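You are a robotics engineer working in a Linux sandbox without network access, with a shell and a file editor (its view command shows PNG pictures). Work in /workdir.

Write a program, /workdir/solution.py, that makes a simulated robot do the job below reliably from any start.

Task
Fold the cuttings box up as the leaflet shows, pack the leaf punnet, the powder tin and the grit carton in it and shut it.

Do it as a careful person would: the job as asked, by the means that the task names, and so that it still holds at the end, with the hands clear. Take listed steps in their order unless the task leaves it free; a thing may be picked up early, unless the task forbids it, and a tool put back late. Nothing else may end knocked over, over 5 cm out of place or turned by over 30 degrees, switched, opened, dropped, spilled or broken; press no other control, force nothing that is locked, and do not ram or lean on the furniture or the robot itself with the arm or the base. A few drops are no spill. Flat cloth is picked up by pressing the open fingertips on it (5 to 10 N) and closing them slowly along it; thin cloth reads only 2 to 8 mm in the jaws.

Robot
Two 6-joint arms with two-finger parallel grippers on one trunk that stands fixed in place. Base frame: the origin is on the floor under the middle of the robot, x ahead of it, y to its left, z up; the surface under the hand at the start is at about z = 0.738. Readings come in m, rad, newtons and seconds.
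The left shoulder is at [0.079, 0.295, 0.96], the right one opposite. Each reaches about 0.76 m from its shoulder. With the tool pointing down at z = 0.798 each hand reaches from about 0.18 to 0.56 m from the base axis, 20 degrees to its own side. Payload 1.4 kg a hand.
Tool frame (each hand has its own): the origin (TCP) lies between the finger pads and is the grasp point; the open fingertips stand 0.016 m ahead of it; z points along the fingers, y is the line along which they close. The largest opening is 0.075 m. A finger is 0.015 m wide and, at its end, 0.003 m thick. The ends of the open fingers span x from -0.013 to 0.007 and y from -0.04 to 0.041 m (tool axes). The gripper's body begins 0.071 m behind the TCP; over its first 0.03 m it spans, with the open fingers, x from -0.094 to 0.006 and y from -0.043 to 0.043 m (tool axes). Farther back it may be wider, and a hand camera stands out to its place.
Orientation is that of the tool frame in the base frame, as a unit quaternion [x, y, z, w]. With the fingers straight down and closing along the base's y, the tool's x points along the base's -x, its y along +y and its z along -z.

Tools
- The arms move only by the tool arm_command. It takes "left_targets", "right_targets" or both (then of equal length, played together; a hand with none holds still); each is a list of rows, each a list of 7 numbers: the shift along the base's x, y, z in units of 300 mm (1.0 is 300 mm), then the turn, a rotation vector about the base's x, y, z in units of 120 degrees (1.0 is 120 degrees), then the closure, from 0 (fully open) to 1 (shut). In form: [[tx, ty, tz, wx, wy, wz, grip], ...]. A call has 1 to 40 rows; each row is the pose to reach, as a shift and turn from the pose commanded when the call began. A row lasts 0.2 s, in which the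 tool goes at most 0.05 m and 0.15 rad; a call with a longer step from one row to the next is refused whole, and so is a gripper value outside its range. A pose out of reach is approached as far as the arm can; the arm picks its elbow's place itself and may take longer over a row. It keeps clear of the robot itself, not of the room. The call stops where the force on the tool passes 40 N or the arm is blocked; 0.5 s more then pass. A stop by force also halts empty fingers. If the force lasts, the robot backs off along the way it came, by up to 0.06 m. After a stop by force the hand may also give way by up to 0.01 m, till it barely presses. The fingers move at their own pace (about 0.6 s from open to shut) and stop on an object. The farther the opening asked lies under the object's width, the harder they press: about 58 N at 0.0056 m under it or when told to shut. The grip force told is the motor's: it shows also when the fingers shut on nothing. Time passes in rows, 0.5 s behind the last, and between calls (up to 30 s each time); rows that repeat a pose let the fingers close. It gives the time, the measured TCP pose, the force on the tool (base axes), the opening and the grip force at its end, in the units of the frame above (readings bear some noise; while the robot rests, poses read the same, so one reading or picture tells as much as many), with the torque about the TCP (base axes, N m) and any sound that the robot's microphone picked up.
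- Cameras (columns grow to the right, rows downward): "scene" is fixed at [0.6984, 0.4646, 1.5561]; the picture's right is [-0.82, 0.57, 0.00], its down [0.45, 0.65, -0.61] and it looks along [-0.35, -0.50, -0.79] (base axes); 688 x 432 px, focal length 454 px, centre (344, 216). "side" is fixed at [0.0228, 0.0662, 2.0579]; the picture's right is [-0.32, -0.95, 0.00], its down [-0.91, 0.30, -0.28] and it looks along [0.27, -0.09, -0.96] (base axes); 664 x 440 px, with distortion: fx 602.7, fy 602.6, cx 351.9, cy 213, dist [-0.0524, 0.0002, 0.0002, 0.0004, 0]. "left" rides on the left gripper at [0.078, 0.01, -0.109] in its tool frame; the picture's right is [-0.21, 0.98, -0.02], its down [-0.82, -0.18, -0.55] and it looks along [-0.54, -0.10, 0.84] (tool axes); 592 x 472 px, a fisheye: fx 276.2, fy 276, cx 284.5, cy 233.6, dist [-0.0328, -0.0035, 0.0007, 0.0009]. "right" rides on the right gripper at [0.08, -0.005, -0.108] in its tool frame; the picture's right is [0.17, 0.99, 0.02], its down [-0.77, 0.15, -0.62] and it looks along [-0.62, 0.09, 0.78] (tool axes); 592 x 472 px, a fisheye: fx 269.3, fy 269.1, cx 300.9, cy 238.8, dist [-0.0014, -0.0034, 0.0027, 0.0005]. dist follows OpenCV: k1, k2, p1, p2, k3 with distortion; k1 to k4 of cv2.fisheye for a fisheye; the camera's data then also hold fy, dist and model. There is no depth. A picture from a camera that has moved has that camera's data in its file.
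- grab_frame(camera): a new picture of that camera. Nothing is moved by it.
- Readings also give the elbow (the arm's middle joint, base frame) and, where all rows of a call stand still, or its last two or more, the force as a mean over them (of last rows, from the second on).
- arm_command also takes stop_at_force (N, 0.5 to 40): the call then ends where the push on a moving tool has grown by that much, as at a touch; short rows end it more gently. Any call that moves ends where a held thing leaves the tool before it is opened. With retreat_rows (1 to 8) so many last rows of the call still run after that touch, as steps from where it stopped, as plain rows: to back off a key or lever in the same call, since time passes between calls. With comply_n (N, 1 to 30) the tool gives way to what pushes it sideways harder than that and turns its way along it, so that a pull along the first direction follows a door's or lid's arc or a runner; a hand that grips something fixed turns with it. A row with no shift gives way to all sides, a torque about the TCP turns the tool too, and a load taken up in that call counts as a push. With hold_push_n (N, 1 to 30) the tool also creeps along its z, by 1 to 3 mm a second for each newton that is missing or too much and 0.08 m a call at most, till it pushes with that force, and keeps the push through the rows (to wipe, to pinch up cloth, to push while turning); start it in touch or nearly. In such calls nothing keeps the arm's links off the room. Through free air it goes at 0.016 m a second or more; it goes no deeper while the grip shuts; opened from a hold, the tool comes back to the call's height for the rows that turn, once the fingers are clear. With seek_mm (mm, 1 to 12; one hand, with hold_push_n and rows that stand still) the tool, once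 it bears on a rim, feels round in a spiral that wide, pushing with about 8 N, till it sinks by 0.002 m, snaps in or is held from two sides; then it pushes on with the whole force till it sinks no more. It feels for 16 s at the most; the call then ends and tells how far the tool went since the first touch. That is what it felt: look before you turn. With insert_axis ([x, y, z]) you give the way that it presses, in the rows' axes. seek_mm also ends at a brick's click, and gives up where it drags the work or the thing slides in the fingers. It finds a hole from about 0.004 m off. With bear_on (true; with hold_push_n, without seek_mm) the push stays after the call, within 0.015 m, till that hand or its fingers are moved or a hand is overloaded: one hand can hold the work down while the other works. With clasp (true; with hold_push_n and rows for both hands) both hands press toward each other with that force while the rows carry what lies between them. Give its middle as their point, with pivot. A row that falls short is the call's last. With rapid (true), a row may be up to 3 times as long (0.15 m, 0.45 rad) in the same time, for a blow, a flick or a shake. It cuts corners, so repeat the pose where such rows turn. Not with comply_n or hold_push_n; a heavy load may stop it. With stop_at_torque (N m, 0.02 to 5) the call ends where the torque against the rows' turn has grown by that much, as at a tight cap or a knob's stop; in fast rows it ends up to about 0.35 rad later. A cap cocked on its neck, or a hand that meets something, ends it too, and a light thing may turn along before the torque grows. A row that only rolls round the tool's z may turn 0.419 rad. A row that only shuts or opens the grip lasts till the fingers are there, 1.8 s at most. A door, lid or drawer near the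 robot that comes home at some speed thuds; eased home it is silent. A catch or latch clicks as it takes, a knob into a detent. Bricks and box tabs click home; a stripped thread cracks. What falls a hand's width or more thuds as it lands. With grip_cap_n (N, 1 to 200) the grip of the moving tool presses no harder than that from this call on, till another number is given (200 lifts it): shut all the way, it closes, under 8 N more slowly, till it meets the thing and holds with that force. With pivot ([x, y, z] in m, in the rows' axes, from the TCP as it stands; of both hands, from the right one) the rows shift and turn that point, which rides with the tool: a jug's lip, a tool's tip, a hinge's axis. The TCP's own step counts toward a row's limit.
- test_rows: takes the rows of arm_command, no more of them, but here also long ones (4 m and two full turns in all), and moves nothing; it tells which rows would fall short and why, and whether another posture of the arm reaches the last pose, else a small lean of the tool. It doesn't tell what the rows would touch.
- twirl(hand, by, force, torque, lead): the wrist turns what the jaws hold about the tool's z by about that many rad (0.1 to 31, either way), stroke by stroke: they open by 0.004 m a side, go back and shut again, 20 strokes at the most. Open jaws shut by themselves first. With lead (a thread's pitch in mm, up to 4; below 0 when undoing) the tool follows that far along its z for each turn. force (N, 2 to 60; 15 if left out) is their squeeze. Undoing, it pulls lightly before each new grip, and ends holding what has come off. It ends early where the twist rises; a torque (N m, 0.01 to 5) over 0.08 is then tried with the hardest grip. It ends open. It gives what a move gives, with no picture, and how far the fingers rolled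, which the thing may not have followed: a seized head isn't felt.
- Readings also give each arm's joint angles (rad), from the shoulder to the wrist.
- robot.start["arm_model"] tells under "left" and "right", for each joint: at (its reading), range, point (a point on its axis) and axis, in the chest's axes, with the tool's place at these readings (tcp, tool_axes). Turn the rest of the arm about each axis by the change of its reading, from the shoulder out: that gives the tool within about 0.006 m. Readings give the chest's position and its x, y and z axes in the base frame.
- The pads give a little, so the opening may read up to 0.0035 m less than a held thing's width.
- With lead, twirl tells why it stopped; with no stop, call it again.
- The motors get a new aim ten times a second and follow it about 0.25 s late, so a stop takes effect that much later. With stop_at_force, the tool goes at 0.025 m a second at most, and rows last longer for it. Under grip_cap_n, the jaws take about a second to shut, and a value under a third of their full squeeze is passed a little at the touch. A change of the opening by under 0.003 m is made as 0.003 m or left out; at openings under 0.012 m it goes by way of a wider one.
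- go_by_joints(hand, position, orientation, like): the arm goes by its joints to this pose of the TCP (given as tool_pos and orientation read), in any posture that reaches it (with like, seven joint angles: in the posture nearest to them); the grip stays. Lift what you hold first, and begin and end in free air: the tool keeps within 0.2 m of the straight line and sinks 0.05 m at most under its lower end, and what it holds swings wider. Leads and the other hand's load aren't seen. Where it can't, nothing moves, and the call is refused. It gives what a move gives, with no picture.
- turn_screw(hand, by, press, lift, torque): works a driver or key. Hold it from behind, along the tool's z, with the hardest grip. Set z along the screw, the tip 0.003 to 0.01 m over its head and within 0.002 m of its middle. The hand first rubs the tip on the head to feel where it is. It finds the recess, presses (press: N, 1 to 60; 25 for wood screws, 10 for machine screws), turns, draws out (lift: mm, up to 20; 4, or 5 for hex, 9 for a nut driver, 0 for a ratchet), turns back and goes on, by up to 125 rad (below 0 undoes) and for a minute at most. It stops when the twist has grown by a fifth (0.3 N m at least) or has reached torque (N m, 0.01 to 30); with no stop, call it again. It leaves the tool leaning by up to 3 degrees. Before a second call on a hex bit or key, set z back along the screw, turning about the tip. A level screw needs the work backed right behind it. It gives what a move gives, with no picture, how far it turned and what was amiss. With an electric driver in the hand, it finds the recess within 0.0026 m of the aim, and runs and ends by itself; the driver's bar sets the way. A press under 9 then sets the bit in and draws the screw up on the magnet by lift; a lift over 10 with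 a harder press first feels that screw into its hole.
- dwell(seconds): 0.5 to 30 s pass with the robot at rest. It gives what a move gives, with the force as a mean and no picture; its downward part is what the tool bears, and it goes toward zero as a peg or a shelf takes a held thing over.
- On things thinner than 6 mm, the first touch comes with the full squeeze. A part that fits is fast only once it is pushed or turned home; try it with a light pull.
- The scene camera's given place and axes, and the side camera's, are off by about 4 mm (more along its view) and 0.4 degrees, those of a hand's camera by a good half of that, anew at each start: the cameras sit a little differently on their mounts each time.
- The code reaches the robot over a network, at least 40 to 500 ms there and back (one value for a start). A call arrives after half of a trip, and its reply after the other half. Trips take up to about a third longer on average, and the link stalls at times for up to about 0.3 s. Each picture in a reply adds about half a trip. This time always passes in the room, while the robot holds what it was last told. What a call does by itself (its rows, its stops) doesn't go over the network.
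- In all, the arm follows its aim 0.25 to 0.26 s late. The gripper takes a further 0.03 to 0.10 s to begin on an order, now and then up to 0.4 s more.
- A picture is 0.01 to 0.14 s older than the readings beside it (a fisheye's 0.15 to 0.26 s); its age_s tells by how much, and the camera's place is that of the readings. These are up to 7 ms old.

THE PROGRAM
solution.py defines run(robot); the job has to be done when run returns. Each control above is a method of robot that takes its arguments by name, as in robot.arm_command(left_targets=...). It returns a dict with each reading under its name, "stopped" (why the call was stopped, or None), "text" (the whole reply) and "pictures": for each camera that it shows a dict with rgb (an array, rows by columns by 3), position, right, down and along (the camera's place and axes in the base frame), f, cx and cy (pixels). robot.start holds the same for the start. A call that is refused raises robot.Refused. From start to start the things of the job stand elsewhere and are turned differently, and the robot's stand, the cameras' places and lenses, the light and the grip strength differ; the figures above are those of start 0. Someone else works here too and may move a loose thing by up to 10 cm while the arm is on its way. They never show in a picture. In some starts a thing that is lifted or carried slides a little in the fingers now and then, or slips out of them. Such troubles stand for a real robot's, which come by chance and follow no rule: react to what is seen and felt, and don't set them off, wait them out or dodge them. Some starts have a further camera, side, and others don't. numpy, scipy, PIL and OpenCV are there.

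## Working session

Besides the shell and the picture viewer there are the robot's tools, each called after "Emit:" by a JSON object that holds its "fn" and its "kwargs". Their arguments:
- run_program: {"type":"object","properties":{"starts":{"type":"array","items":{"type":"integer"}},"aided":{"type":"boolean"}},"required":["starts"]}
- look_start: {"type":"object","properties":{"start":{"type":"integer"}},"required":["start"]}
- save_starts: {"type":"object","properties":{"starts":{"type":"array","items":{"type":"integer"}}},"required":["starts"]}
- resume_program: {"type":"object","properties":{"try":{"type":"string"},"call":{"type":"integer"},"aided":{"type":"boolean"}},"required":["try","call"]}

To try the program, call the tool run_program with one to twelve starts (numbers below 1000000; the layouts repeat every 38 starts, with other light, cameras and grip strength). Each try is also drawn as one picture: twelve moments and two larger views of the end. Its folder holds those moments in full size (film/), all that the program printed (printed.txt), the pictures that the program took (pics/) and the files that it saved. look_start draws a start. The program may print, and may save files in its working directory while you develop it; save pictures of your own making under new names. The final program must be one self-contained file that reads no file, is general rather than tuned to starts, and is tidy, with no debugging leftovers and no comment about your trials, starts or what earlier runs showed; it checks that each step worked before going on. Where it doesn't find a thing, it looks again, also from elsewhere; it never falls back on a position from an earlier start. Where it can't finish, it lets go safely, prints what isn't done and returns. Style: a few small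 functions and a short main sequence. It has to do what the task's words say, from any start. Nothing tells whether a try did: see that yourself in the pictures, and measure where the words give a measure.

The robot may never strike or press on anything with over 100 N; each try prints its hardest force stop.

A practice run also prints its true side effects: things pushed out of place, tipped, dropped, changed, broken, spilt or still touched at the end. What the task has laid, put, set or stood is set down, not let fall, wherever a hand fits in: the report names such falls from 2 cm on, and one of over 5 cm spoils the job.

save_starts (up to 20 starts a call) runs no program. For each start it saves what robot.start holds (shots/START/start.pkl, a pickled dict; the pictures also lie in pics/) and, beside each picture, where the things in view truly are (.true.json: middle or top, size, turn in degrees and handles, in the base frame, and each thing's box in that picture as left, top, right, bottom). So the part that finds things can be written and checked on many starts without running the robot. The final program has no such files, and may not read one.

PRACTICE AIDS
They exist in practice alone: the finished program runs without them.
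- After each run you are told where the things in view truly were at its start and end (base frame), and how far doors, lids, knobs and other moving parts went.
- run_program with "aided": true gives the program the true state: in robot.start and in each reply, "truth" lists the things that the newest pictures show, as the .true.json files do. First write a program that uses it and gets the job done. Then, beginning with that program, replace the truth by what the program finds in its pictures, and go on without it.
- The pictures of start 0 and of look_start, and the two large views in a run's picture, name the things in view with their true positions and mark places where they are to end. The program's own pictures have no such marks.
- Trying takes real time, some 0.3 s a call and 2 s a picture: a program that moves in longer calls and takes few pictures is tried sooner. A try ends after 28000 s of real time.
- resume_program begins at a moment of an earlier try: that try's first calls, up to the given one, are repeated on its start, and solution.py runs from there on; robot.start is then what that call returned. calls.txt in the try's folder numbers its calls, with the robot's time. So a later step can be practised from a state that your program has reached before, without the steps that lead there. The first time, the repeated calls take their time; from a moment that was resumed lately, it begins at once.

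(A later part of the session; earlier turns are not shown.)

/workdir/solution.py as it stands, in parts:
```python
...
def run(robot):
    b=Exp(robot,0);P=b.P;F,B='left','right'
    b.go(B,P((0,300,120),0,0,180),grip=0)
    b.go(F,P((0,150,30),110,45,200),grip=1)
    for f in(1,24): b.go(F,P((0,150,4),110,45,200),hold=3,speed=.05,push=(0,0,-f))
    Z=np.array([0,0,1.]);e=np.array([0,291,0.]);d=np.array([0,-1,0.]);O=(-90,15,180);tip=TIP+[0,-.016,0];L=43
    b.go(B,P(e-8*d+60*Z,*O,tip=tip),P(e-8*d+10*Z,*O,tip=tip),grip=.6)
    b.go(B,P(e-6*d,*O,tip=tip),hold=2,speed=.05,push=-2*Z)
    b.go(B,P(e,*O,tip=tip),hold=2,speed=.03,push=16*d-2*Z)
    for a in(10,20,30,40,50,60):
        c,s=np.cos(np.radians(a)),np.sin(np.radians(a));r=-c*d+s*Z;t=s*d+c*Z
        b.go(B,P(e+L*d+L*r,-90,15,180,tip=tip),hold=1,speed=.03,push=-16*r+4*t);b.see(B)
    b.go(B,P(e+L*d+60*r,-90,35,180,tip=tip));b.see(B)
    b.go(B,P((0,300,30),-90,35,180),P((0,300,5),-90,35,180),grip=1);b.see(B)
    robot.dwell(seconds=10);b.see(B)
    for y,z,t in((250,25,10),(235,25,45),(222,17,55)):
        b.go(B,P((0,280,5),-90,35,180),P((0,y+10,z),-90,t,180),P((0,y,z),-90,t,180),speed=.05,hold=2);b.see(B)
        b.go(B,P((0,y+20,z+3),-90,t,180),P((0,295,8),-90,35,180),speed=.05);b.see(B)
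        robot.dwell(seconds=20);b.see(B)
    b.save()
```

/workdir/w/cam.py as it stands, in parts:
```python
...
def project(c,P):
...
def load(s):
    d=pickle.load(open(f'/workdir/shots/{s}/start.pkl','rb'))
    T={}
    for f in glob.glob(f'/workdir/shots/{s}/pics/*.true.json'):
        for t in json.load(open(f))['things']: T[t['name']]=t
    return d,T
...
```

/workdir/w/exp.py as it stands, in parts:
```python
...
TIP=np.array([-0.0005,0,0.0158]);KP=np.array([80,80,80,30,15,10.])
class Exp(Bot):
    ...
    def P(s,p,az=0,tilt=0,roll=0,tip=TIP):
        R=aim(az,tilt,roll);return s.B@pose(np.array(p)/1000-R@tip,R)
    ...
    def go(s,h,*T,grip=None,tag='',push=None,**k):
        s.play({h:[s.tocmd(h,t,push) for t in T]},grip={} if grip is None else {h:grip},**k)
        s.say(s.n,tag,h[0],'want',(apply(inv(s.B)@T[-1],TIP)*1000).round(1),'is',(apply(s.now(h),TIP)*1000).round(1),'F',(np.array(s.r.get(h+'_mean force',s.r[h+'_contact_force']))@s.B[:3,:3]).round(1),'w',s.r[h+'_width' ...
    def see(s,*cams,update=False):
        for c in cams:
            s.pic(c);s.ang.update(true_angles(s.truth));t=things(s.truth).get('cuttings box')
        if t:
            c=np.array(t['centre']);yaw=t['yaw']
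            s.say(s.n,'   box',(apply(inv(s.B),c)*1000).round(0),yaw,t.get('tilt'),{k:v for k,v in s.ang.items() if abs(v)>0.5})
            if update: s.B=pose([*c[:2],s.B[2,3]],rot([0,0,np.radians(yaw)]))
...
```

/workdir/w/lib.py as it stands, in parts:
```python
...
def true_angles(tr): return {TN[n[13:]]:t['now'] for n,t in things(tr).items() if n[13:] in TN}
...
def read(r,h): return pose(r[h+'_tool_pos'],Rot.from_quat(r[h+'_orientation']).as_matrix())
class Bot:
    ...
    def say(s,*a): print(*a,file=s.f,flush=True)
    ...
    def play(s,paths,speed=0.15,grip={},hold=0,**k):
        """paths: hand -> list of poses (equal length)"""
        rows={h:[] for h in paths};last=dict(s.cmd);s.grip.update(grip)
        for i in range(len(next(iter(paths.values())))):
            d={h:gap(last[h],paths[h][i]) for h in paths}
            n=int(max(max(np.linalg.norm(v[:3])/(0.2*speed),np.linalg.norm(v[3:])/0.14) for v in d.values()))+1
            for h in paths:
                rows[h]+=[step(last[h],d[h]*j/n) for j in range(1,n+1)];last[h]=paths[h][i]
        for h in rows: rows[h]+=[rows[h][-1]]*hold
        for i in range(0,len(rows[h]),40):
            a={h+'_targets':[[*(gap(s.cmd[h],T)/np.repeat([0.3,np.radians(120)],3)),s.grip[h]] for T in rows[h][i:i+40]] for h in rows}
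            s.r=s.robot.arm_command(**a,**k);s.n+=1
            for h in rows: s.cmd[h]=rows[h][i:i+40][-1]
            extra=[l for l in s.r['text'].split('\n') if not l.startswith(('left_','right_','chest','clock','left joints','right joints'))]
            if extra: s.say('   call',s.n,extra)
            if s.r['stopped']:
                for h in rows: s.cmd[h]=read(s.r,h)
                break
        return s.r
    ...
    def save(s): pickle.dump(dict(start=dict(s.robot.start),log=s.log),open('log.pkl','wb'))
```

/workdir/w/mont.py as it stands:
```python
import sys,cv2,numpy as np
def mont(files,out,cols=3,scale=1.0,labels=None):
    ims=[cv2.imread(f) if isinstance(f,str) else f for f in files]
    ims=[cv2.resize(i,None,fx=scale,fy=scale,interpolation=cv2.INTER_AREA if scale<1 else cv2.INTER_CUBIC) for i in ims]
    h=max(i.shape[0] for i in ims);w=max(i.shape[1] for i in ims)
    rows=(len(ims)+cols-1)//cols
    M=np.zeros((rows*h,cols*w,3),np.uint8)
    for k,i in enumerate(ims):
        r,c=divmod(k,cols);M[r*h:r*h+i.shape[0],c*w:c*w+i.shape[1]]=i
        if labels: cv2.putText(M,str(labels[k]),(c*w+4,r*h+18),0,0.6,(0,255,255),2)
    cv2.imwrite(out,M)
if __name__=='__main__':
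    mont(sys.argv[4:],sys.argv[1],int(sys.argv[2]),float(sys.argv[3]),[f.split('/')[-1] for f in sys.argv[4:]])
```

Emit:
{"fn": "run_program", "kwargs": {"starts": [0], "aided": true}}

```text
start 0: the program ran to its end; ended at 119 s after 43 calls; force stops 0; side effects: flat box lid is still touched; picture: runs/012_start0/film.png
truly, at the start (base frame, m): cuttings box middle [0.387, 0.072, 0.739], turned -174.0 degrees; leaf punnet middle [0.358, -0.304, 0.748], turned 26.0 degrees; cuttings box inside top [0.387, 0.07, 0.741], turned -174.0 degrees; powder tin middle [0.362, 0.353, 0.748], turned -54.0 degrees; grit carton middle [0.577, 0.16, 0.748], turned -134.0 degrees; cuttings box right lid wing middle [0.311, -0.124, 0.739], turned to 0.0 degrees (shut 90.0, open 0.0); cuttings box right back ear middle [0.29, -0.033, 0.739], turned to 0.0 degrees (shut 90.0, open 0.0); cuttings box lid middle [0.406, -0.111, 0.739], turned to -0.0 degrees (shut 90.0, open 0.0); cuttings box back wall middle [0.397, -0.022, 0.739], turned to -0.0 degrees (shut 90.0, open 0.0); cuttings box inner wall middle [0.371, 0.223, 0.739], turned to -0.0 degrees (shut 90.0, open 0.0); cuttings box lid flap middle [0.415, -0.196, 0.739], turned to 0.0 degrees (shut 90.0, open 0.0); cuttings box wall top middle [0.374, 0.195, 0.739], turned to -0.0 degrees (shut 90.0, open 0.0); cuttings box right side middle [0.28, 0.061, 0.739], turned to -0.0 degrees (shut 90.0, open 0.0); cuttings box front wall middle [0.377, 0.166, 0.739], turned to -0.0 degrees (shut 90.0, open 0.0); cuttings box right front ear middle [0.27, 0.155, 0.739], turned to -0.0 degrees (shut 90.0, open 0.0); cuttings box left lid wing middle [0.502, -0.104, 0.739], turned to 0.0 degrees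 (shut 90.0, open 0.0)
truly, at the end (base frame, m): cuttings box middle [0.387, 0.072, 0.739], turned -174.0 degrees; leaf punnet middle [0.358, -0.304, 0.748], turned 26.0 degrees; cuttings box inside top [0.387, 0.07, 0.741], turned -174.0 degrees; powder tin middle [0.362, 0.353, 0.748], turned -54.0 degrees; grit carton middle [0.577, 0.16, 0.748], turned -134.0 degrees; cuttings box lid flap middle [0.415, -0.196, 0.739], turned to 0.0 degrees (shut 90.0, open 0.0); cuttings box back wall middle [0.397, -0.022, 0.739], turned to -0.0 degrees (shut 90.0, open 0.0); cuttings box lid middle [0.406, -0.111, 0.739], turned to 0.0 degrees (shut 90.0, open 0.0); cuttings box right lid wing middle [0.311, -0.124, 0.739], turned to 0.1 degrees (shut 90.0, open 0.0); cuttings box right back ear middle [0.29, -0.033, 0.739], turned to -0.0 degrees (shut 90.0, open 0.0); cuttings box left lid wing middle [0.502, -0.104, 0.739], turned to 0.1 degrees (shut 90.0, open 0.0); cuttings box left back ear middle [0.503, -0.011, 0.739], turned to -0.0 degrees (shut 90.0, open 0.0); cuttings box right side middle [0.28, 0.061, 0.739], turned to 0.0 degrees (shut 90.0, open 0.0); cuttings box left side middle [0.493, 0.083, 0.739], turned to -0.0 degrees (shut 90.0, open 0.0); cuttings box front wall middle [0.377, 0.166, 0.739], turned to -0.0 degrees (shut 90.0, open 0.0); cuttings box right front ear middle [0.27, 0.155, 0.739], turned to 0.0 degrees (shut 90.0, open 0.0)
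truly, parts that move: cuttings box right lid wing turns from 90 (shut) to 0 (open) degrees: 0 at the start, 0 to 0.1 on the way, 0.1 at the end; cuttings box right back ear turns from 90 (shut) to 0 (open) degrees: 0 at the start, 0 to 0 on the way, -0 at the end; cuttings box lid turns from 90 (shut) to 0 (open) degrees: -0 at the start, -0 to -0 on the way, 0 at the end; cuttings box back wall turns from 90 (shut) to 0 (open) degrees: -0 at the start, -0 to -0 on the way, -0 at the end; cuttings box inner wall turns from 90 (shut) to 0 (open) degrees: -0 at the start, -0 to -0 on the way, -0 at the end; cuttings box lid flap turns from 90 (shut) to 0 (open) degrees: 0 at the start, 0 to 13.1 on the way, 0 at the end; cuttings box wall top turns from 90 (shut) to 0 (open) degrees: -0 at the start, -0 to -0 on the way, -0 at the end; cuttings box right side turns from 90 (shut) to 0 (open) degrees: -0 at the start, -0 to -0 on the way, 0 at the end
```

```bash
cd /workdir && tail -n +7 $(ls -d runs/* | tail -1)/log.txt
```

```text
7  r want [  0.  275.5   4.1] is [  1.7 270.    5. ] F [ 1.6 13.   3.5] w 0.0312
8  r want [  0.  274.9  11.6] is [  1.5 269.7  10.4] F [-5.5 10.9 -1.4] w 0.0312
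9    box [ 0. -0.  1.] -174.0 0 {'flap': 6.6}
10  r want [  0.  273.   18.8] is [  1.8 269.5  11.6] F [-1.1 11.5 -1.2] w 0.0312
11    box [ 0. -0.  1.] -174.0 0 {'flap': 9.0}
12  r want [  0.  269.8  25.6] is [  2.7 269.3  12.9] F [-1.9 11.2 -1.3] w 0.0312
13    box [ 0. -0.  1.] -174.0 0 {'flap': 10.6}
14  r want [  0.  265.5  31.8] is [  3.2 269.2  13.2] F [-1.9 11.5 -1.7] w 0.0312
15    box [ 0. -0.  1.] -174.0 0 {'flap': 11.1}
16  r want [  0.  260.2  37.1] is [  3.4 269.   13.7] F [-2.5 10.5 -1.4] w 0.0312
17    box [ 0. -0.  1.] -174.0 0 {'flap': 12.7}
18  r want [  0.  254.   41.4] is [  3.8 269.   13.4] F [-3.2 10.  -1.3] w 0.0312
19    box [ 0. -0.  1.] -174.0 0 {'flap': 13.1}
20  r want [  0.  264.9  61.1] is [ -0.3 265.9  60.7] F [-1.9 -0.7 -1.1] w 0.0305
21    box [ 0. -0.  1.] -174.0 0 {}
22  r want [  0. 300.   5.] is [  0.2 298.8   6.5] F [ 5.4 -2.6  2.2] w 0.0
23    box [ 0. -0.  1.] -174.0 0 {}
24    box [ 0. -0.  1.] -174.0 0 {}
25  r want [  0. 250.  25.] is [  0.4 251.2  23.8] F [ 2.1  0.5 -0.4] w 0.0
26    box [ 0. -0.  1.] -174.0 0 {}
27  r want [  0. 295.   8.] is [  1.3 295.2   8.5] F [ 4.2 -0.4  2.3] w 0.0
28    box [ 0. -0.  1.] -174.0 0 {}
29    box [ 0. -0.  1.] -174.0 0 {}
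30  r want [  0. 235.  25.] is [  2.3 237.8  23.1] F [-2.4  1.2 -1.2] w 0.0
31    box [ 0. -0.  1.] -174.0 0 {}
32  r want [  0. 295.   8.] is [  0.5 293.7   8.9] F [ 0.6 -0.5 -0.1] w 0.0
33    box [ 0. -0.  1.] -174.0 0 {}
34    box [ 0. -0.  1.] -174.0 0 {}
35  r want [  0. 222.  17.] is [  1.1 223.4  15.9] F [-2.7  1.  -1.3] w 0.0
36    box [ 0. -0.  1.] -174.0 0 {}
37  r want [  0. 295.   8.] is [  2.2 294.2   7.2] F [ 2.6 -0.2  0.4] w 0.0
38    box [ 0. -0.  1.] -174.0 0 {}
39    box [ 0. -0.  1.] -174.0 0 {}
```

```bash
cd /workdir && python3 - <<'E'
s=open('solution.py').read()
s=s.replace("for a in(10,20,30,40,50,60):","for a in(10,16,20,24,28,32,36,40):")
s=s.replace("P(e+L*d+L*r,-90,15,180,tip=tip),hold=1,speed=.03,push=-16*r+4*t)","P(e+a*Z,-90,15,180,tip=tip),hold=1,speed=.03,push=16*d)")
s=s.replace("b.go(B,P(e+L*d+60*r,-90,35,180,tip=tip));b.see(B)","b.go(B,P(e+45*Z,-90,15,180,tip=tip));b.see(B)")
open('solution.py','w').write(s)
E
```

```text
(no output)
```

Emit:
{"fn": "run_program", "kwargs": {"starts": [0], "aided": true}}

```text
start 0: the program ran to its end; ended at 121 s after 47 calls; force stops 0; side effects: flat box lid is still touched; picture: runs/013_start0/film.png
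truly, at the start (base frame, m): cuttings box middle [0.387, 0.072, 0.739], turned -174.0 degrees; leaf punnet middle [0.358, -0.304, 0.748], turned 26.0 degrees; cuttings box inside top [0.387, 0.07, 0.741], turned -174.0 degrees; powder tin middle [0.362, 0.353, 0.748], turned -54.0 degrees; grit carton middle [0.577, 0.16, 0.748], turned -134.0 degrees; cuttings box right lid wing middle [0.311, -0.124, 0.739], turned to 0.0 degrees (shut 90.0, open 0.0); cuttings box right back ear middle [0.29, -0.033, 0.739], turned to 0.0 degrees (shut 90.0, open 0.0); cuttings box lid middle [0.406, -0.111, 0.739], turned to -0.0 degrees (shut 90.0, open 0.0); cuttings box back wall middle [0.397, -0.022, 0.739], turned to -0.0 degrees (shut 90.0, open 0.0); cuttings box inner wall middle [0.371, 0.223, 0.739], turned to -0.0 degrees (shut 90.0, open 0.0); cuttings box lid flap middle [0.415, -0.196, 0.739], turned to 0.0 degrees (shut 90.0, open 0.0); cuttings box wall top middle [0.374, 0.195, 0.739], turned to -0.0 degrees (shut 90.0, open 0.0); cuttings box right side middle [0.28, 0.061, 0.739], turned to -0.0 degrees (shut 90.0, open 0.0); cuttings box front wall middle [0.377, 0.166, 0.739], turned to -0.0 degrees (shut 90.0, open 0.0); cuttings box right front ear middle [0.27, 0.155, 0.739], turned to -0.0 degrees (shut 90.0, open 0.0); cuttings box left lid wing middle [0.502, -0.104, 0.739], turned to 0.0 degrees (shut 90.0, open 0.0)
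truly, at the end (base frame, m): cuttings box middle [0.387, 0.072, 0.739], turned -174.0 degrees; leaf punnet middle [0.358, -0.304, 0.748], turned 26.0 degrees; cuttings box inside top [0.387, 0.07, 0.741], turned -174.0 degrees; powder tin middle [0.362, 0.353, 0.748], turned -54.0 degrees; grit carton middle [0.577, 0.16, 0.748], turned -134.0 degrees; cuttings box lid flap middle [0.415, -0.196, 0.739], turned to 0.0 degrees (shut 90.0, open 0.0); cuttings box back wall middle [0.397, -0.022, 0.739], turned to -0.0 degrees (shut 90.0, open 0.0); cuttings box lid middle [0.406, -0.111, 0.739], turned to 0.0 degrees (shut 90.0, open 0.0); cuttings box right lid wing middle [0.311, -0.125, 0.739], turned to 0.1 degrees (shut 90.0, open 0.0); cuttings box left lid wing middle [0.502, -0.104, 0.739], turned to 0.1 degrees (shut 90.0, open 0.0); cuttings box right back ear middle [0.29, -0.033, 0.739], turned to -0.0 degrees (shut 90.0, open 0.0); cuttings box left back ear middle [0.503, -0.011, 0.739], turned to -0.0 degrees (shut 90.0, open 0.0); cuttings box right side middle [0.28, 0.061, 0.739], turned to 0.0 degrees (shut 90.0, open 0.0); cuttings box left side middle [0.493, 0.083, 0.739], turned to -0.0 degrees (shut 90.0, open 0.0); cuttings box front wall middle [0.377, 0.166, 0.739], turned to -0.0 degrees (shut 90.0, open 0.0); cuttings box right front ear middle [0.27, 0.155, 0.739], turned to 0.0 degrees (shut 90.0, open 0.0)
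truly, parts that move: cuttings box right lid wing turns from 90 (shut) to 0 (open) degrees: 0 at the start, 0 to 0.1 on the way, 0.1 at the end; cuttings box right back ear turns from 90 (shut) to 0 (open) degrees: 0 at the start, 0 to 0 on the way, -0 at the end; cuttings box lid turns from 90 (shut) to 0 (open) degrees: -0 at the start, -0 to -0 on the way, 0 at the end; cuttings box back wall turns from 90 (shut) to 0 (open) degrees: -0 at the start, -0 to -0 on the way, -0 at the end; cuttings box inner wall turns from 90 (shut) to 0 (open) degrees: -0 at the start, -0 to -0 on the way, -0 at the end; cuttings box lid flap turns from 90 (shut) to 0 (open) degrees: 0 at the start, 0 to 13 on the way, 0 at the end; cuttings box wall top turns from 90 (shut) to 0 (open) degrees: -0 at the start, -0 to -0 on the way, -0 at the end; cuttings box right side turns from 90 (shut) to 0 (open) degrees: -0 at the start, -0 to -0 on the way, 0 at the end
```

```bash
cd /workdir && tail -n +7 $(ls -d runs/* | tail -1)/log.txt
```

```text
7  r want [  0.  275.5   4.1] is [  2.2 270.2   5.2] F [ 3.1 12.5  2. ] w 0.0312
8  r want [  0.  275.5  14.1] is [  2.6 269.8   9.3] F [-0.2 11.  -1.6] w 0.0312
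9    box [ 0. -0.  1.] -174.0 0 {'flap': 5.3}
10  r want [  0.  275.5  20.1] is [  2.4 269.4  14.9] F [ 0.7 11.6 -1.8] w 0.0312
11    box [ 0. -0.  1.] -174.0 0 {'flap': 13.0}
12  r want [  0.  275.5  24.1] is [  7.6 221.4  31.9] F [ 0.7  0.2 -0.7] w 0.0305
13    box [ 0. -0.  1.] -174.0 0 {}
14  r want [  0.  275.5  28.1] is [  7.4 220.3  36.2] F [ 0.7  0.1 -1.7] w 0.0305
15    box [ 0. -0.  1.] -174.0 0 {}
16  r want [  0.  275.5  32.1] is [  7.3 219.5  40.8] F [-0.3  0.5  0.5] w 0.0305
17    box [ 0. -0.  1.] -174.0 0 {}
18  r want [  0.  275.5  36.1] is [  8.8 219.8  44.5] F [ 0.3 -0.9 -0.8] w 0.0305
19    box [ 0. -0.  1.] -174.0 0 {}
20  r want [  0.  275.5  40.1] is [  8.3 219.6  49.8] F [5.9 0.2 0.6] w 0.0305
21    box [ 0. -0.  1.] -174.0 0 {}
22  r want [  0.  275.5  44.1] is [  8.4 220.1  52.6] F [-0.4  0.3 -0.9] w 0.0305
23    box [ 0. -0.  1.] -174.0 0 {}
24  r want [  0.  275.5  49.1] is [  0.  275.1  47.1] F [ 2.2 -0.  -1.8] w 0.0305
25    box [ 0. -0.  1.] -174.0 0 {}
26  r want [  0. 300.   5.] is [  0.5 301.5   6. ] F [-0.5 -0.1  1.4] w 0.0
27    box [ 0. -0.  1.] -174.0 0 {}
28    box [ 0. -0.  1.] -174.0 0 {}
29  r want [  0. 250.  25.] is [  1.5 251.5  24.1] F [ 0.9  0.4 -0.8] w 0.0
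30    box [ 0. -0.  1.] -174.0 0 {}
31  r want [  0. 295.   8.] is [ -0.6 295.    8.4] F [-0.5 -0.   0.5] w 0.0
32    box [ 0. -0.  1.] -174.0 0 {}
33    box [ 0. -0.  1.] -174.0 0 {}
34  r want [  0. 235.  25.] is [  1.6 236.   23.1] F [-1.2  0.9 -0.8] w 0.0
35    box [ 0. -0.  1.] -174.0 0 {}
36  r want [  0. 295.   8.] is [  0.8 293.1   8.8] F [ 0.3  0.9 -0.9] w 0.0
37    box [ 0. -0.  1.] -174.0 0 {}
38    box [ 0. -0.  1.] -174.0 0 {}
39  r want [  0. 222.  17.] is [ -0.8 222.3  17.4] F [-0.8  0.7 -0.5] w 0.0
40    box [ 0. -0.  1.] -174.0 0 {}
41  r want [  0. 295.   8.] is [  1.6 293.    6.5] F [-3.9  0.  -2.1] w 0.0
42    box [ 0. -0.  1.] -174.0 0 {}
43    box [ 0. -0.  1.] -174.0 0 {}
```

```bash
cd /workdir
cat > solution.py <<'E'
import sys;sys.path.insert(0,'/workdir/w')
from exp import *
def run(robot):
    b=Exp(robot,0);P=b.P;F,B='left','right'
    b.go(B,P((0,300,120),0,0,180),grip=0)
    b.go(F,P((0,130,30),110,45,200),grip=1)
    for f in(1,24): b.go(F,P((0,130,4),110,45,200),hold=3,speed=.05,push=(0,0,-f))
    Z=np.array([0,0,1.]);e=np.array([-30,291,0.]);d=np.array([0,-1,0.]);tip=TIP+[0,-.0225,0];L=43
    b.see(B)
    for t0,f,z in((5,12,0),(5,12,6),(5,12,10),(5,18,8),(5,7,7)):
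        O=(-90,t0,180)
        b.go(B,P(e-12*d+10*Z,-90,55,180,tip=tip),P(e-8*d+30*Z,*O,tip=tip),P(e-8*d+8*Z,*O,tip=tip),grip=.4)
        b.go(B,P(e-5*d,*O,tip=tip),hold=1,speed=.05,push=-3*Z)
        b.go(B,P(e,*O,tip=tip),hold=1,speed=.03,push=f*d-5*Z)
        b.go(B,P(e+z*Z,*O,tip=tip),speed=.03,push=f*d)
        A=[true_angles(b.r['truth']).get('flap')]
        for t in(15,25,35,45,55):
            b.go(B,P(e+z*Z,-90,t,180,tip=tip),speed=.03,push=f*d);A.append(true_angles(b.r['truth']).get('flap'))
        b.see(B);b.say('RES',t0,f,z,A,b.ang['flap'],b.r[B+'_contact_force'])
    b.save()
E
```

```text
(no output)
```

Emit:
{"fn": "run_program", "kwargs": {"starts": [0], "aided": true}}

```text
start 0: the program ran to its end; ended at 80 s after 55 calls; force stops 0; side effects: none; picture: runs/014_start0/film.png
truly, at the start (base frame, m): cuttings box middle [0.387, 0.072, 0.739], turned -174.0 degrees; leaf punnet middle [0.358, -0.304, 0.748], turned 26.0 degrees; cuttings box inside top [0.387, 0.07, 0.741], turned -174.0 degrees; powder tin middle [0.362, 0.353, 0.748], turned -54.0 degrees; grit carton middle [0.577, 0.16, 0.748], turned -134.0 degrees; cuttings box right lid wing middle [0.311, -0.124, 0.739], turned to 0.0 degrees (shut 90.0, open 0.0); cuttings box right back ear middle [0.29, -0.033, 0.739], turned to 0.0 degrees (shut 90.0, open 0.0); cuttings box lid middle [0.406, -0.111, 0.739], turned to -0.0 degrees (shut 90.0, open 0.0); cuttings box back wall middle [0.397, -0.022, 0.739], turned to -0.0 degrees (shut 90.0, open 0.0); cuttings box inner wall middle [0.371, 0.223, 0.739], turned to -0.0 degrees (shut 90.0, open 0.0); cuttings box lid flap middle [0.415, -0.196, 0.739], turned to 0.0 degrees (shut 90.0, open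 0.0); cuttings box wall top middle [0.374, 0.195, 0.739], turned to -0.0 degrees (shut 90.0, open 0.0); cuttings box right side middle [0.28, 0.061, 0.739], turned to -0.0 degrees (shut 90.0, open 0.0); cuttings box front wall middle [0.377, 0.166, 0.739], turned to -0.0 degrees (shut 90.0, open 0.0); cuttings box right front ear middle [0.27, 0.155, 0.739], turned to -0.0 degrees (shut 90.0, open 0.0); cuttings box left lid wing middle [0.502, -0.104, 0.739], turned to 0.0 degrees (shut 90.0, open 0.0)
truly, at the end (base frame, m): cuttings box middle [0.372, 0.136, 0.739], turned -173.0 degrees; leaf punnet middle [0.358, -0.304, 0.748], turned 26.0 degrees; cuttings box inside top [0.372, 0.135, 0.741], turned -173.0 degrees; powder tin middle [0.362, 0.353, 0.748], turned -54.0 degrees; grit carton middle [0.577, 0.16, 0.748], turned -134.0 degrees; cuttings box lid middle [0.395, -0.046, 0.739], turned to 0.0 degrees (shut 90.0, open 0.0); cuttings box lid flap middle [0.406, -0.13, 0.739], turned to -0.0 degrees (shut 90.0, open 0.0); cuttings box back wall middle [0.384, 0.042, 0.739], turned to -0.0 degrees (shut 90.0, open 0.0); cuttings box left lid wing middle [0.491, -0.037, 0.739], turned to 0.1 degrees (shut 90.0, open 0.0); cuttings box right lid wing middle [0.3, -0.062, 0.739], turned to 0.1 degrees (shut 90.0, open 0.0); cuttings box left back ear middle [0.49, 0.057, 0.739], turned to 0.0 degrees (shut 90.0, open 0.0); cuttings box right back ear middle [0.278, 0.029, 0.739], turned to 0.0 degrees (shut 90.0, open 0.0); cuttings box left side middle [0.478, 0.15, 0.739], turned to 0.0 degrees (shut 90.0, open 0.0); cuttings box right side middle [0.265, 0.123, 0.739], turned to -0.0 degrees (shut 90.0, open 0.0); box leaflet middle [0.686, -0.121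, 0.87], turned -103.0 degrees; cuttings box front wall middle [0.36, 0.23, 0.739], turned to 0.0 degrees (shut 90.0, open 0.0)
truly, parts that move: cuttings box right lid wing turns from 90 (shut) to 0 (open) degrees: 0 at the start, 0 to 0.1 on the way, 0.1 at the end; cuttings box right back ear turns from 90 (shut) to 0 (open) degrees: 0 at the start, 0 to 0 on the way, 0 at the end; cuttings box lid turns from 90 (shut) to 0 (open) degrees: -0 at the start, -0 to 0.2 on the way, 0 at the end; cuttings box back wall turns from 90 (shut) to 0 (open) degrees: -0 at the start, -0 to -0 on the way, -0 at the end; cuttings box inner wall turns from 90 (shut) to 0 (open) degrees: -0 at the start, -0 to -0 on the way, -0 at the end; cuttings box lid flap turns from 90 (shut) to 0 (open) degrees: 0 at the start, 0 to 6.4 on the way, -0 at the end; cuttings box wall top turns from 90 (shut) to 0 (open) degrees: -0 at the start, -0 to -0 on the way, -0 at the end; cuttings box right side turns from 90 (shut) to 0 (open) degrees: -0 at the start, -0 to -0 on the way, -0 at the end
```

```bash
cd /workdir && grep -B2 -E 'RES|call' $(ls -d runs/* | tail -1)/log.txt
```

```text
11  r want [-30.  270.6   9.5] is [-26.9 265.5  11. ] F [-1.8  6.8 -1.3] w 0.0455
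12  r want [-30.  272.6  12.9] is [-26.4 267.2  14.1] F [2.9 7.2 3.3] w 0.0455
   call 13 ['the right forearm leant on something, up to 12 N']
13  r want [-30.  275.1  15.9] is [-30.2 267.4  21.6] F [6.  5.2 3.4] w 0.0455
   call 14 ['the right forearm leant on something, up to 11 N', 'stops so far: 1', 'stopped in row 2 (right hand): the arm was blocked (forearm on something outside); the commanded pose is now the measured one']
14  r want [-30.  278.1  18.4] is [-32.1 270.3  21.1] F [ 0.7  0.6 -0.4] w 0.045
15    box [ 3. -1.  1.] -173.0 0 {}
RES 5 12 0 [-0.0, 0.6, 1.2, 1.6, 6.4, 0.5] 0.5 [-0.6, -0.7, -0.4]
   call 16 ['the right forearm leant on something, up to 10 N', 'stops so far: 2', 'stopped in row 2 (right hand): the arm was blocked; the commanded pose is now the measured one']
16  r want [-30.  276.6  10. ] is [-31.8 271.1  24.6] F [ 5.7 -1.7  2.6] w 0.045
   call 17 ['stops so far: 2']
17  r want [-30.  273.6   2. ] is [-29.2 271.3   2. ] F [5.2 0.7 4.5] w 0.045
   call 18 ['stops so far: 2']
18  r want [-30.  268.6   2. ] is [-25.7 231.1   4.4] F [-0.8  2.2  3.5] w 0.0452
   call 19 ['stops so far: 2']
19  r want [-30.  268.6   8. ] is [-24.9 223.6  11.5] F [-1.2  0.7 -1.7] w 0.045
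   call 20 ['stops so far: 2']
20  r want [-30.  269.3  11.8] is [-23.6 223.   18.4] F [-1.9  0.1  0. ] w 0.045
   call 21 ['stops so far: 2']
21  r want [-30.  270.6  15.5] is [-24.5 227.7  27.5] F [-0.  -0.4  1.4] w 0.045
   call 22 ['stops so far: 2']
22  r want [-30.  272.6  18.9] is [-23.5 231.5  31.5] F [-0.8 -0.2  0.8] w 0.045
   call 23 ['stops so far: 2']
23  r want [-30.  275.1  21.9] is [-21.9 237.6  33.6] F [ 3.2 -1.7  1.1] w 0.045
   call 24 ['the right forearm leant on something, up to 15 N', 'stops so far: 2']
24  r want [-30.  278.1  24.4] is [-28.6 244.2  40.6] F [ 8.2 -3.7  6.2] w 0.045
25    box [  7. -43.   1.] -173.0 0 {}
RES 5 12 6 [-0.0, -0.0, -0.0, -0.0, -0.0, -0.0] -0.0 [-8.5, 2.8, 6.2]
   call 26 ['the right forearm leant on something, up to 13 N', 'stops so far: 2']
26  r want [-30.  276.6  10. ] is [-31.  276.7  12.6] F [-0.3 -0.3  1.6] w 0.045
   call 27 ['stops so far: 2']
27  r want [-30.  273.6   2. ] is [-27.  276.7   2. ] F [1.  0.4 4.8] w 0.045
   call 28 ['stops so far: 2']
28  r want [-30.  268.6   2. ] is [-24.9 224.9   4.8] F [-1.7  0.9  2.3] w 0.045
   call 29 ['stops so far: 2']
29  r want [-30.  268.6  12. ] is [-25.3 222.   15.3] F [ 1.7  0.5 -0.6] w 0.045
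   call 30 ['stops so far: 2']
30  r want [-30.  269.3  15.8] is [-26.1 223.3  25.5] F [ 0.6 -0.8  0.2] w 0.045
   call 31 ['stops so far: 2']
31  r want [-30.  270.6  19.5] is [-23.9 227.4  31.8] F [ 1.9 -0.3  0.2] w 0.045
   call 32 ['stops so far: 2']
32  r want [-30.  272.6  22.9] is [-23.3 232.6  35.5] F [ 2.7 -0.8  1.1] w 0.045
   call 33 ['stops so far: 2']
33  r want [-30.  275.1  25.9] is [-23.9 238.6  38.5] F [-3.5  1.9 -1.3] w 0.045
   call 34 ['stops so far: 2']
34  r want [-30.  278.1  28.4] is [-24.5 245.5  40.5] F [ 4.7 -2.2  1.5] w 0.045
35    box [  6. -44.   1.] -173.0 0 {}
RES 5 12 10 [-0.0, -0.0, -0.0, -0.0, -0.0, -0.0] -0.0 [-4.9, 1.7, 1.5]
   call 36 ['stops so far: 2']
36  r want [-30.  276.6  10. ] is [-31.2 277.3  13.1] F [4.6 1.  2. ] w 0.045
   call 37 ['stops so far: 2']
37  r want [-30.  273.6   2. ] is [-27.7 276.4   2. ] F [-0.9 -0.1  4.5] w 0.045
   call 38 ['stops so far: 2']
38  r want [-30.  268.6   2. ] is [-19.9 204.    6.5] F [2.4 1.2 1.3] w 0.045
   call 39 ['stops so far: 2']
39  r want [-30.  268.6  10. ] is [-21.8 197.6  18.7] F [-3.3 -0.2 -2.1] w 0.045
   call 40 ['stops so far: 2']
40  r want [-30.  269.3  13.8] is [-18.9 200.8  26. ] F [-1.1 -0.5 -0.7] w 0.045
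   call 41 ['stops so far: 2']
41  r want [-30.  270.6  17.5] is [-19.4 205.5  35.6] F [ 3.  -0.7  1.2] w 0.045
   call 42 ['stops so far: 2']
42  r want [-30.  272.6  20.9] is [-19.4 212.8  40. ] F [ 8.6 -1.9  1.7] w 0.045
   call 43 ['stops so far: 2']
43  r want [-30.  275.1  23.9] is [-18.5 220.7  41.7] F [ 4.6 -2.4  1.7] w 0.045
   call 44 ['stops so far: 2']
44  r want [-30.  278.1  26.4] is [-21.2 230.6  42.6] F [ 6.2 -3.7  2.5] w 0.045
45    box [  8. -65.   1.] -173.0 0 {}
RES 5 18 8 [-0.0, -0.0, -0.0, -0.0, -0.0, -0.0] -0.0 [-6.6, 3.0, 2.5]
   call 46 ['stops so far: 2']
46  r want [-30.  276.6  10. ] is [-31.1 277.2  12.6] F [-5.8  0.7 -1.1] w 0.045
   call 47 ['stops so far: 2']
47  r want [-30.  273.6   2. ] is [-26.9 276.9   2. ] F [0.5 1.1 4. ] w 0.045
   call 48 ['stops so far: 2']
48  r want [-30.  268.6   2. ] is [-26.1 262.    1.9] F [1.7 4.2 3.9] w 0.0452
   call 49 ['stops so far: 2']
49  r want [-30.  268.6   9. ] is [-27.3 243.2   9.4] F [-7.3 -0.1 -2.6] w 0.045
   call 50 ['stops so far: 2']
50  r want [-30.  269.3  12.8] is [-26.  242.9  15.8] F [ 2.7 -1.6  1.5] w 0.045
   call 51 ['stops so far: 2']
51  r want [-30.  270.6  16.5] is [-26.6 246.   23.1] F [7.4 0.1 2.4] w 0.045
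   call 52 ['stops so far: 2']
52  r want [-30.  272.6  19.9] is [-25.3 249.6  27.5] F [ 7.1 -2.1  2.2] w 0.045
   call 53 ['stops so far: 2']
53  r want [-30.  275.1  22.9] is [-24.4 254.5  31.1] F [ 2.5 -1.1  1.1] w 0.045
   call 54 ['stops so far: 2']
54  r want [-30.  278.1  25.4] is [-27.2 259.   32.4] F [ 0.9 -0.3  0.3] w 0.045
55    box [  8. -65.   1.] -173.0 0 {}
RES 5 7 7 [-0.0, -0.0, -0.0, -0.0, -0.0, -0.0] -0.0 [-0.9, 0.2, 0.3]
```

```bash
cd /workdir
cat > w/top.py <<'E'
from cam import *
from mont import mont
ims=[];S=[0,1,2,5,9,15,21,23,26,29,30,32,33,36,37]
for s in S:
    d,T=load(s);z=T['cuttings box']['centre'][2]
    x,y=np.mgrid[0.95:0.0:-0.0033,0.65:-0.65:-0.0033]
    best=None
    for c in('scene','side'):
        cam=d['pictures'][c];uv=project(cam,np.stack([x,y,0*x+z],-1)).astype(np.float32)
        im=cv2.remap(np.ascontiguousarray(cam['rgb'][...,::-1]),uv[...,0],uv[...,1],cv2.INTER_LINEAR)
        sat=im.max(2).astype(int)-im.min(2)
        if best is None: best,bs=im,sat
        else: best=np.where(((bs<18)&(sat>bs))[...,None],im,best)
    best=np.ascontiguousarray(best)
    for gx in np.arange(0.1,0.9,0.1):
        for gy in np.arange(-0.6,0.61,0.1): cv2.circle(best,(int((0.65-gy)/.0033),int((0.95-gx)/.0033)),2 if abs(gy)<.01 else 1,(255,255,0) if abs(gx-.3)>.01 else (0,0,255),-1)
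    ims.append(best)
mont(ims,'a.png',5,1,S)
E
cd w; python3 top.py
```

```text
(no output)
```

View /workdir/w/a.png

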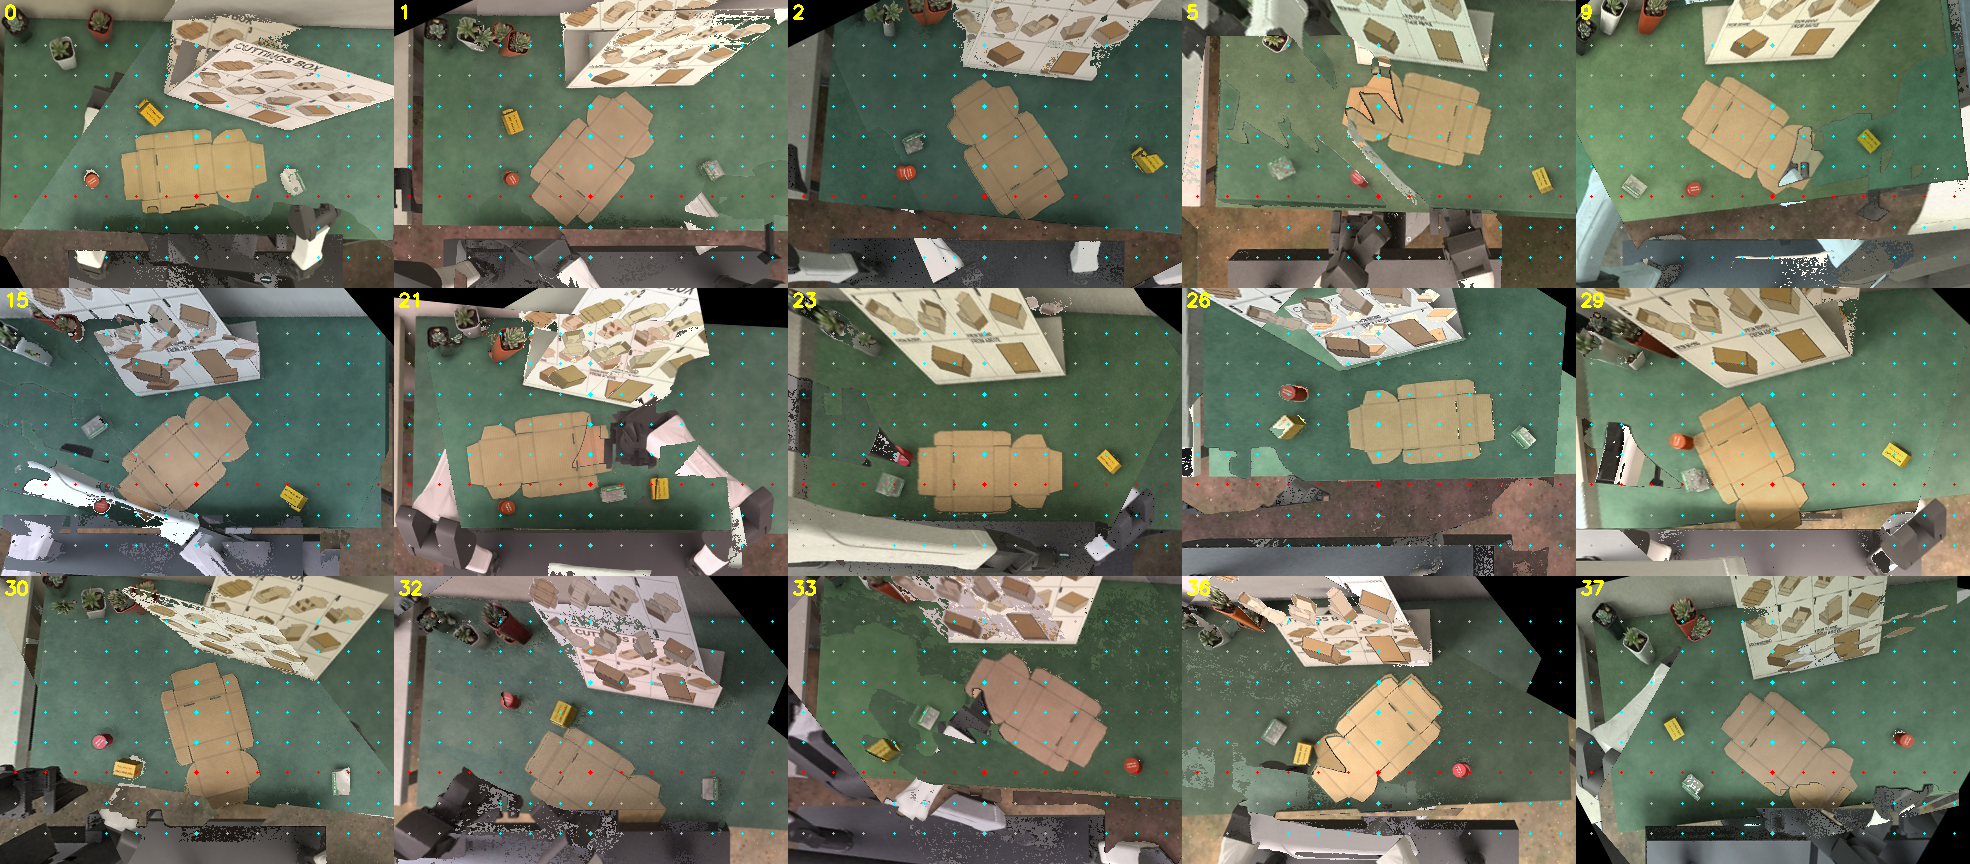

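```bash
cd /workdir
sed -i "s/'left joints','right joints'/'left joints','right joints','stops so far'/" w/lib.py
sed -i 's/Exp(robot,0)/Exp(robot,23)/; s/e=np.array(\[-30,291/e=np.array([0,291/' solution.py
```

```text
(no output)
```

Emit:
{"fn": "run_program", "kwargs": {"starts": [23], "aided": true}}

```text
start 23: the program ran to its end; ended at 89 s after 55 calls; force stops 0; side effects: flat box lid is still touched; flat box flap is still touched; picture: runs/015_start23/film.png
truly, at the start (base frame, m): cuttings box middle [0.337, 0.042, 0.733], turned -179.0 degrees; leaf punnet middle [0.285, 0.298, 0.742], turned -20.0 degrees; cuttings box inside top [0.337, 0.04, 0.735], turned -179.0 degrees; powder tin middle [0.382, 0.264, 0.743], turned 85.0 degrees; grit carton middle [0.371, -0.407, 0.742], turned 44.0 degrees; cuttings box inner wall middle [0.334, 0.194, 0.733], turned to -0.0 degrees (shut 90.0, open 0.0); cuttings box wall top middle [0.335, 0.166, 0.733], turned to -0.0 degrees (shut 90.0, open 0.0); cuttings box front wall middle [0.335, 0.137, 0.733], turned to -0.0 degrees (shut 90.0, open 0.0); cuttings box right back ear middle [0.231, -0.054, 0.733], turned to 0.0 degrees (shut 90.0, open 0.0); cuttings box left front ear middle [0.442, 0.139, 0.733], turned to -0.0 degrees (shut 90.0, open 0.0); cuttings box right lid wing middle [0.244, -0.147, 0.733], turned to 0.0 degrees (shut 90.0, open 0.0); cuttings box right front ear middle [0.228, 0.135, 0.733], turned to -0.0 degrees (shut 90.0, open 0.0); cuttings box back wall middle [0.338, -0.053, 0.733], turned to -0.0 degrees (shut 90.0, open 0.0); cuttings box lid middle [0.34, -0.142, 0.733], turned to 0.0 degrees (shut 90.0, open 0.0); cuttings box right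 side middle [0.23, 0.04, 0.733], turned to -0.0 degrees (shut 90.0, open 0.0); cuttings box left side middle [0.444, 0.044, 0.733], turned to -0.0 degrees (shut 90.0, open 0.0)
truly, at the end (base frame, m): cuttings box middle [0.337, 0.042, 0.733], turned -179.0 degrees; leaf punnet middle [0.285, 0.298, 0.742], turned -20.0 degrees; cuttings box inside top [0.337, 0.04, 0.735], turned -179.0 degrees; powder tin middle [0.382, 0.264, 0.743], turned 85.0 degrees; grit carton middle [0.371, -0.407, 0.742], turned 44.0 degrees; cuttings box back wall middle [0.339, -0.053, 0.733], turned to -0.0 degrees (shut 90.0, open 0.0); cuttings box lid flap middle [0.342, -0.227, 0.736], turned to 6.1 degrees (shut 90.0, open 0.0); cuttings box lid middle [0.34, -0.143, 0.734], turned to 0.5 degrees (shut 90.0, open 0.0); cuttings box right back ear middle [0.232, -0.054, 0.733], turned to 0.0 degrees (shut 90.0, open 0.0); cuttings box left back ear middle [0.446, -0.051, 0.733], turned to -0.0 degrees (shut 90.0, open 0.0); cuttings box right lid wing middle [0.244, -0.147, 0.734], turned to 0.1 degrees (shut 90.0, open 0.0); cuttings box left lid wing middle [0.436, -0.144, 0.734], turned to 0.1 degrees (shut 90.0, open 0.0); cuttings box right side middle [0.23, 0.04, 0.733], turned to 0.0 degrees (shut 90.0, open 0.0); cuttings box left side middle [0.444, 0.044, 0.733], turned to 0.0 degrees (shut 90.0, open 0.0); cuttings box front wall middle [0.335, 0.137, 0.733], turned to 0.0 degrees (shut 90.0, open 0.0); cuttings box right front ear middle [0.228, 0.135, 0.733], turned to 0.0 degrees (shut 90.0, open 0.0)
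truly, parts that move: cuttings box inner wall turns from 90 (shut) to 0 (open) degrees: -0 at the start, -0 to -0 on the way, -0 at the end; cuttings box wall top turns from 90 (shut) to 0 (open) degrees: -0 at the start, -0 to -0 on the way, -0 at the end; cuttings box front wall turns from 90 (shut) to 0 (open) degrees: -0 at the start, -0 to -0 on the way, 0 at the end; cuttings box right back ear turns from 90 (shut) to 0 (open) degrees: 0 at the start, 0 to 0 on the way, 0 at the end; cuttings box left front ear turns from 90 (shut) to 0 (open) degrees: -0 at the start, -0 to -0 on the way, -0 at the end; cuttings box right lid wing turns from 90 (shut) to 0 (open) degrees: 0 at the start, 0 to 0.1 on the way, 0.1 at the end; cuttings box right front ear turns from 90 (shut) to 0 (open) degrees: -0 at the start, -0 to -0 on the way, 0 at the end; cuttings box back wall turns from 90 (shut) to 0 (open) degrees: -0 at the start, -0.1 to -0 on the way, -0 at the end
```

```bash
cd /workdir && grep -B2 -E 'RES' $(ls -d runs/* | tail -1)/log.txt;  grep -c call $(ls -d runs/* | tail -1)/log.txt
```

```text
14  r want [  0.  278.1  18.4] is [  2.8 274.4  21.3] F [2.3 5.9 2.9] w 0.0451
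15    box [0. 0. 1.] -179.0 0 {'flap': 2.5}
RES 5 12 0 [0.1, 0.6, 1.1, 1.7, 2.1, 2.5] 2.5 [-2.2, -5.9, 2.9]
--
24  r want [  0.  278.1  24.4] is [  2.5 264.7  24.9] F [ 1.7  0.7 -0.3] w 0.0451
25    box [0. 0. 1.] -179.0 0 {'lid': 2.8, 'flap': 7.3}
RES 5 12 6 [6.0, 6.4, 6.9, 5.8, 7.1, 7.3] 7.3 [-1.7, -0.7, -0.3]
--
34  r want [  0.  278.1  28.4] is [  3.7 261.1  34.8] F [ 1.3 -0.1  1.2] w 0.0451
35    box [0. 0. 1.] -179.0 0 {}
RES 5 12 10 [8.2, 8.4, 8.4, 8.2, 6.1, 0.5] 0.5 [-1.3, 0.1, 1.2]
--
44  r want [  0.  278.1  26.4] is [  3.  273.7  21.8] F [-2.7 11.2 -1. ] w 0.0455
45    box [0. 0. 1.] -179.0 0 {'flap': 2.7}
RES 5 18 8 [9.1, 9.6, 9.8, 5.0, 3.7, 2.7] 2.7 [2.9, -11.2, -1.0]
--
54  r want [  0.  278.1  25.4] is [  2.  272.6  22.2] F [1.6 0.5 0.6] w 0.0451
55    box [0. 0. 1.] -179.0 0 {'flap': 6.1}
RES 5 7 7 [5.4, 5.9, 6.5, 6.5, 6.2, 6.1] 6.1 [-1.6, -0.5, 0.6]
0
```

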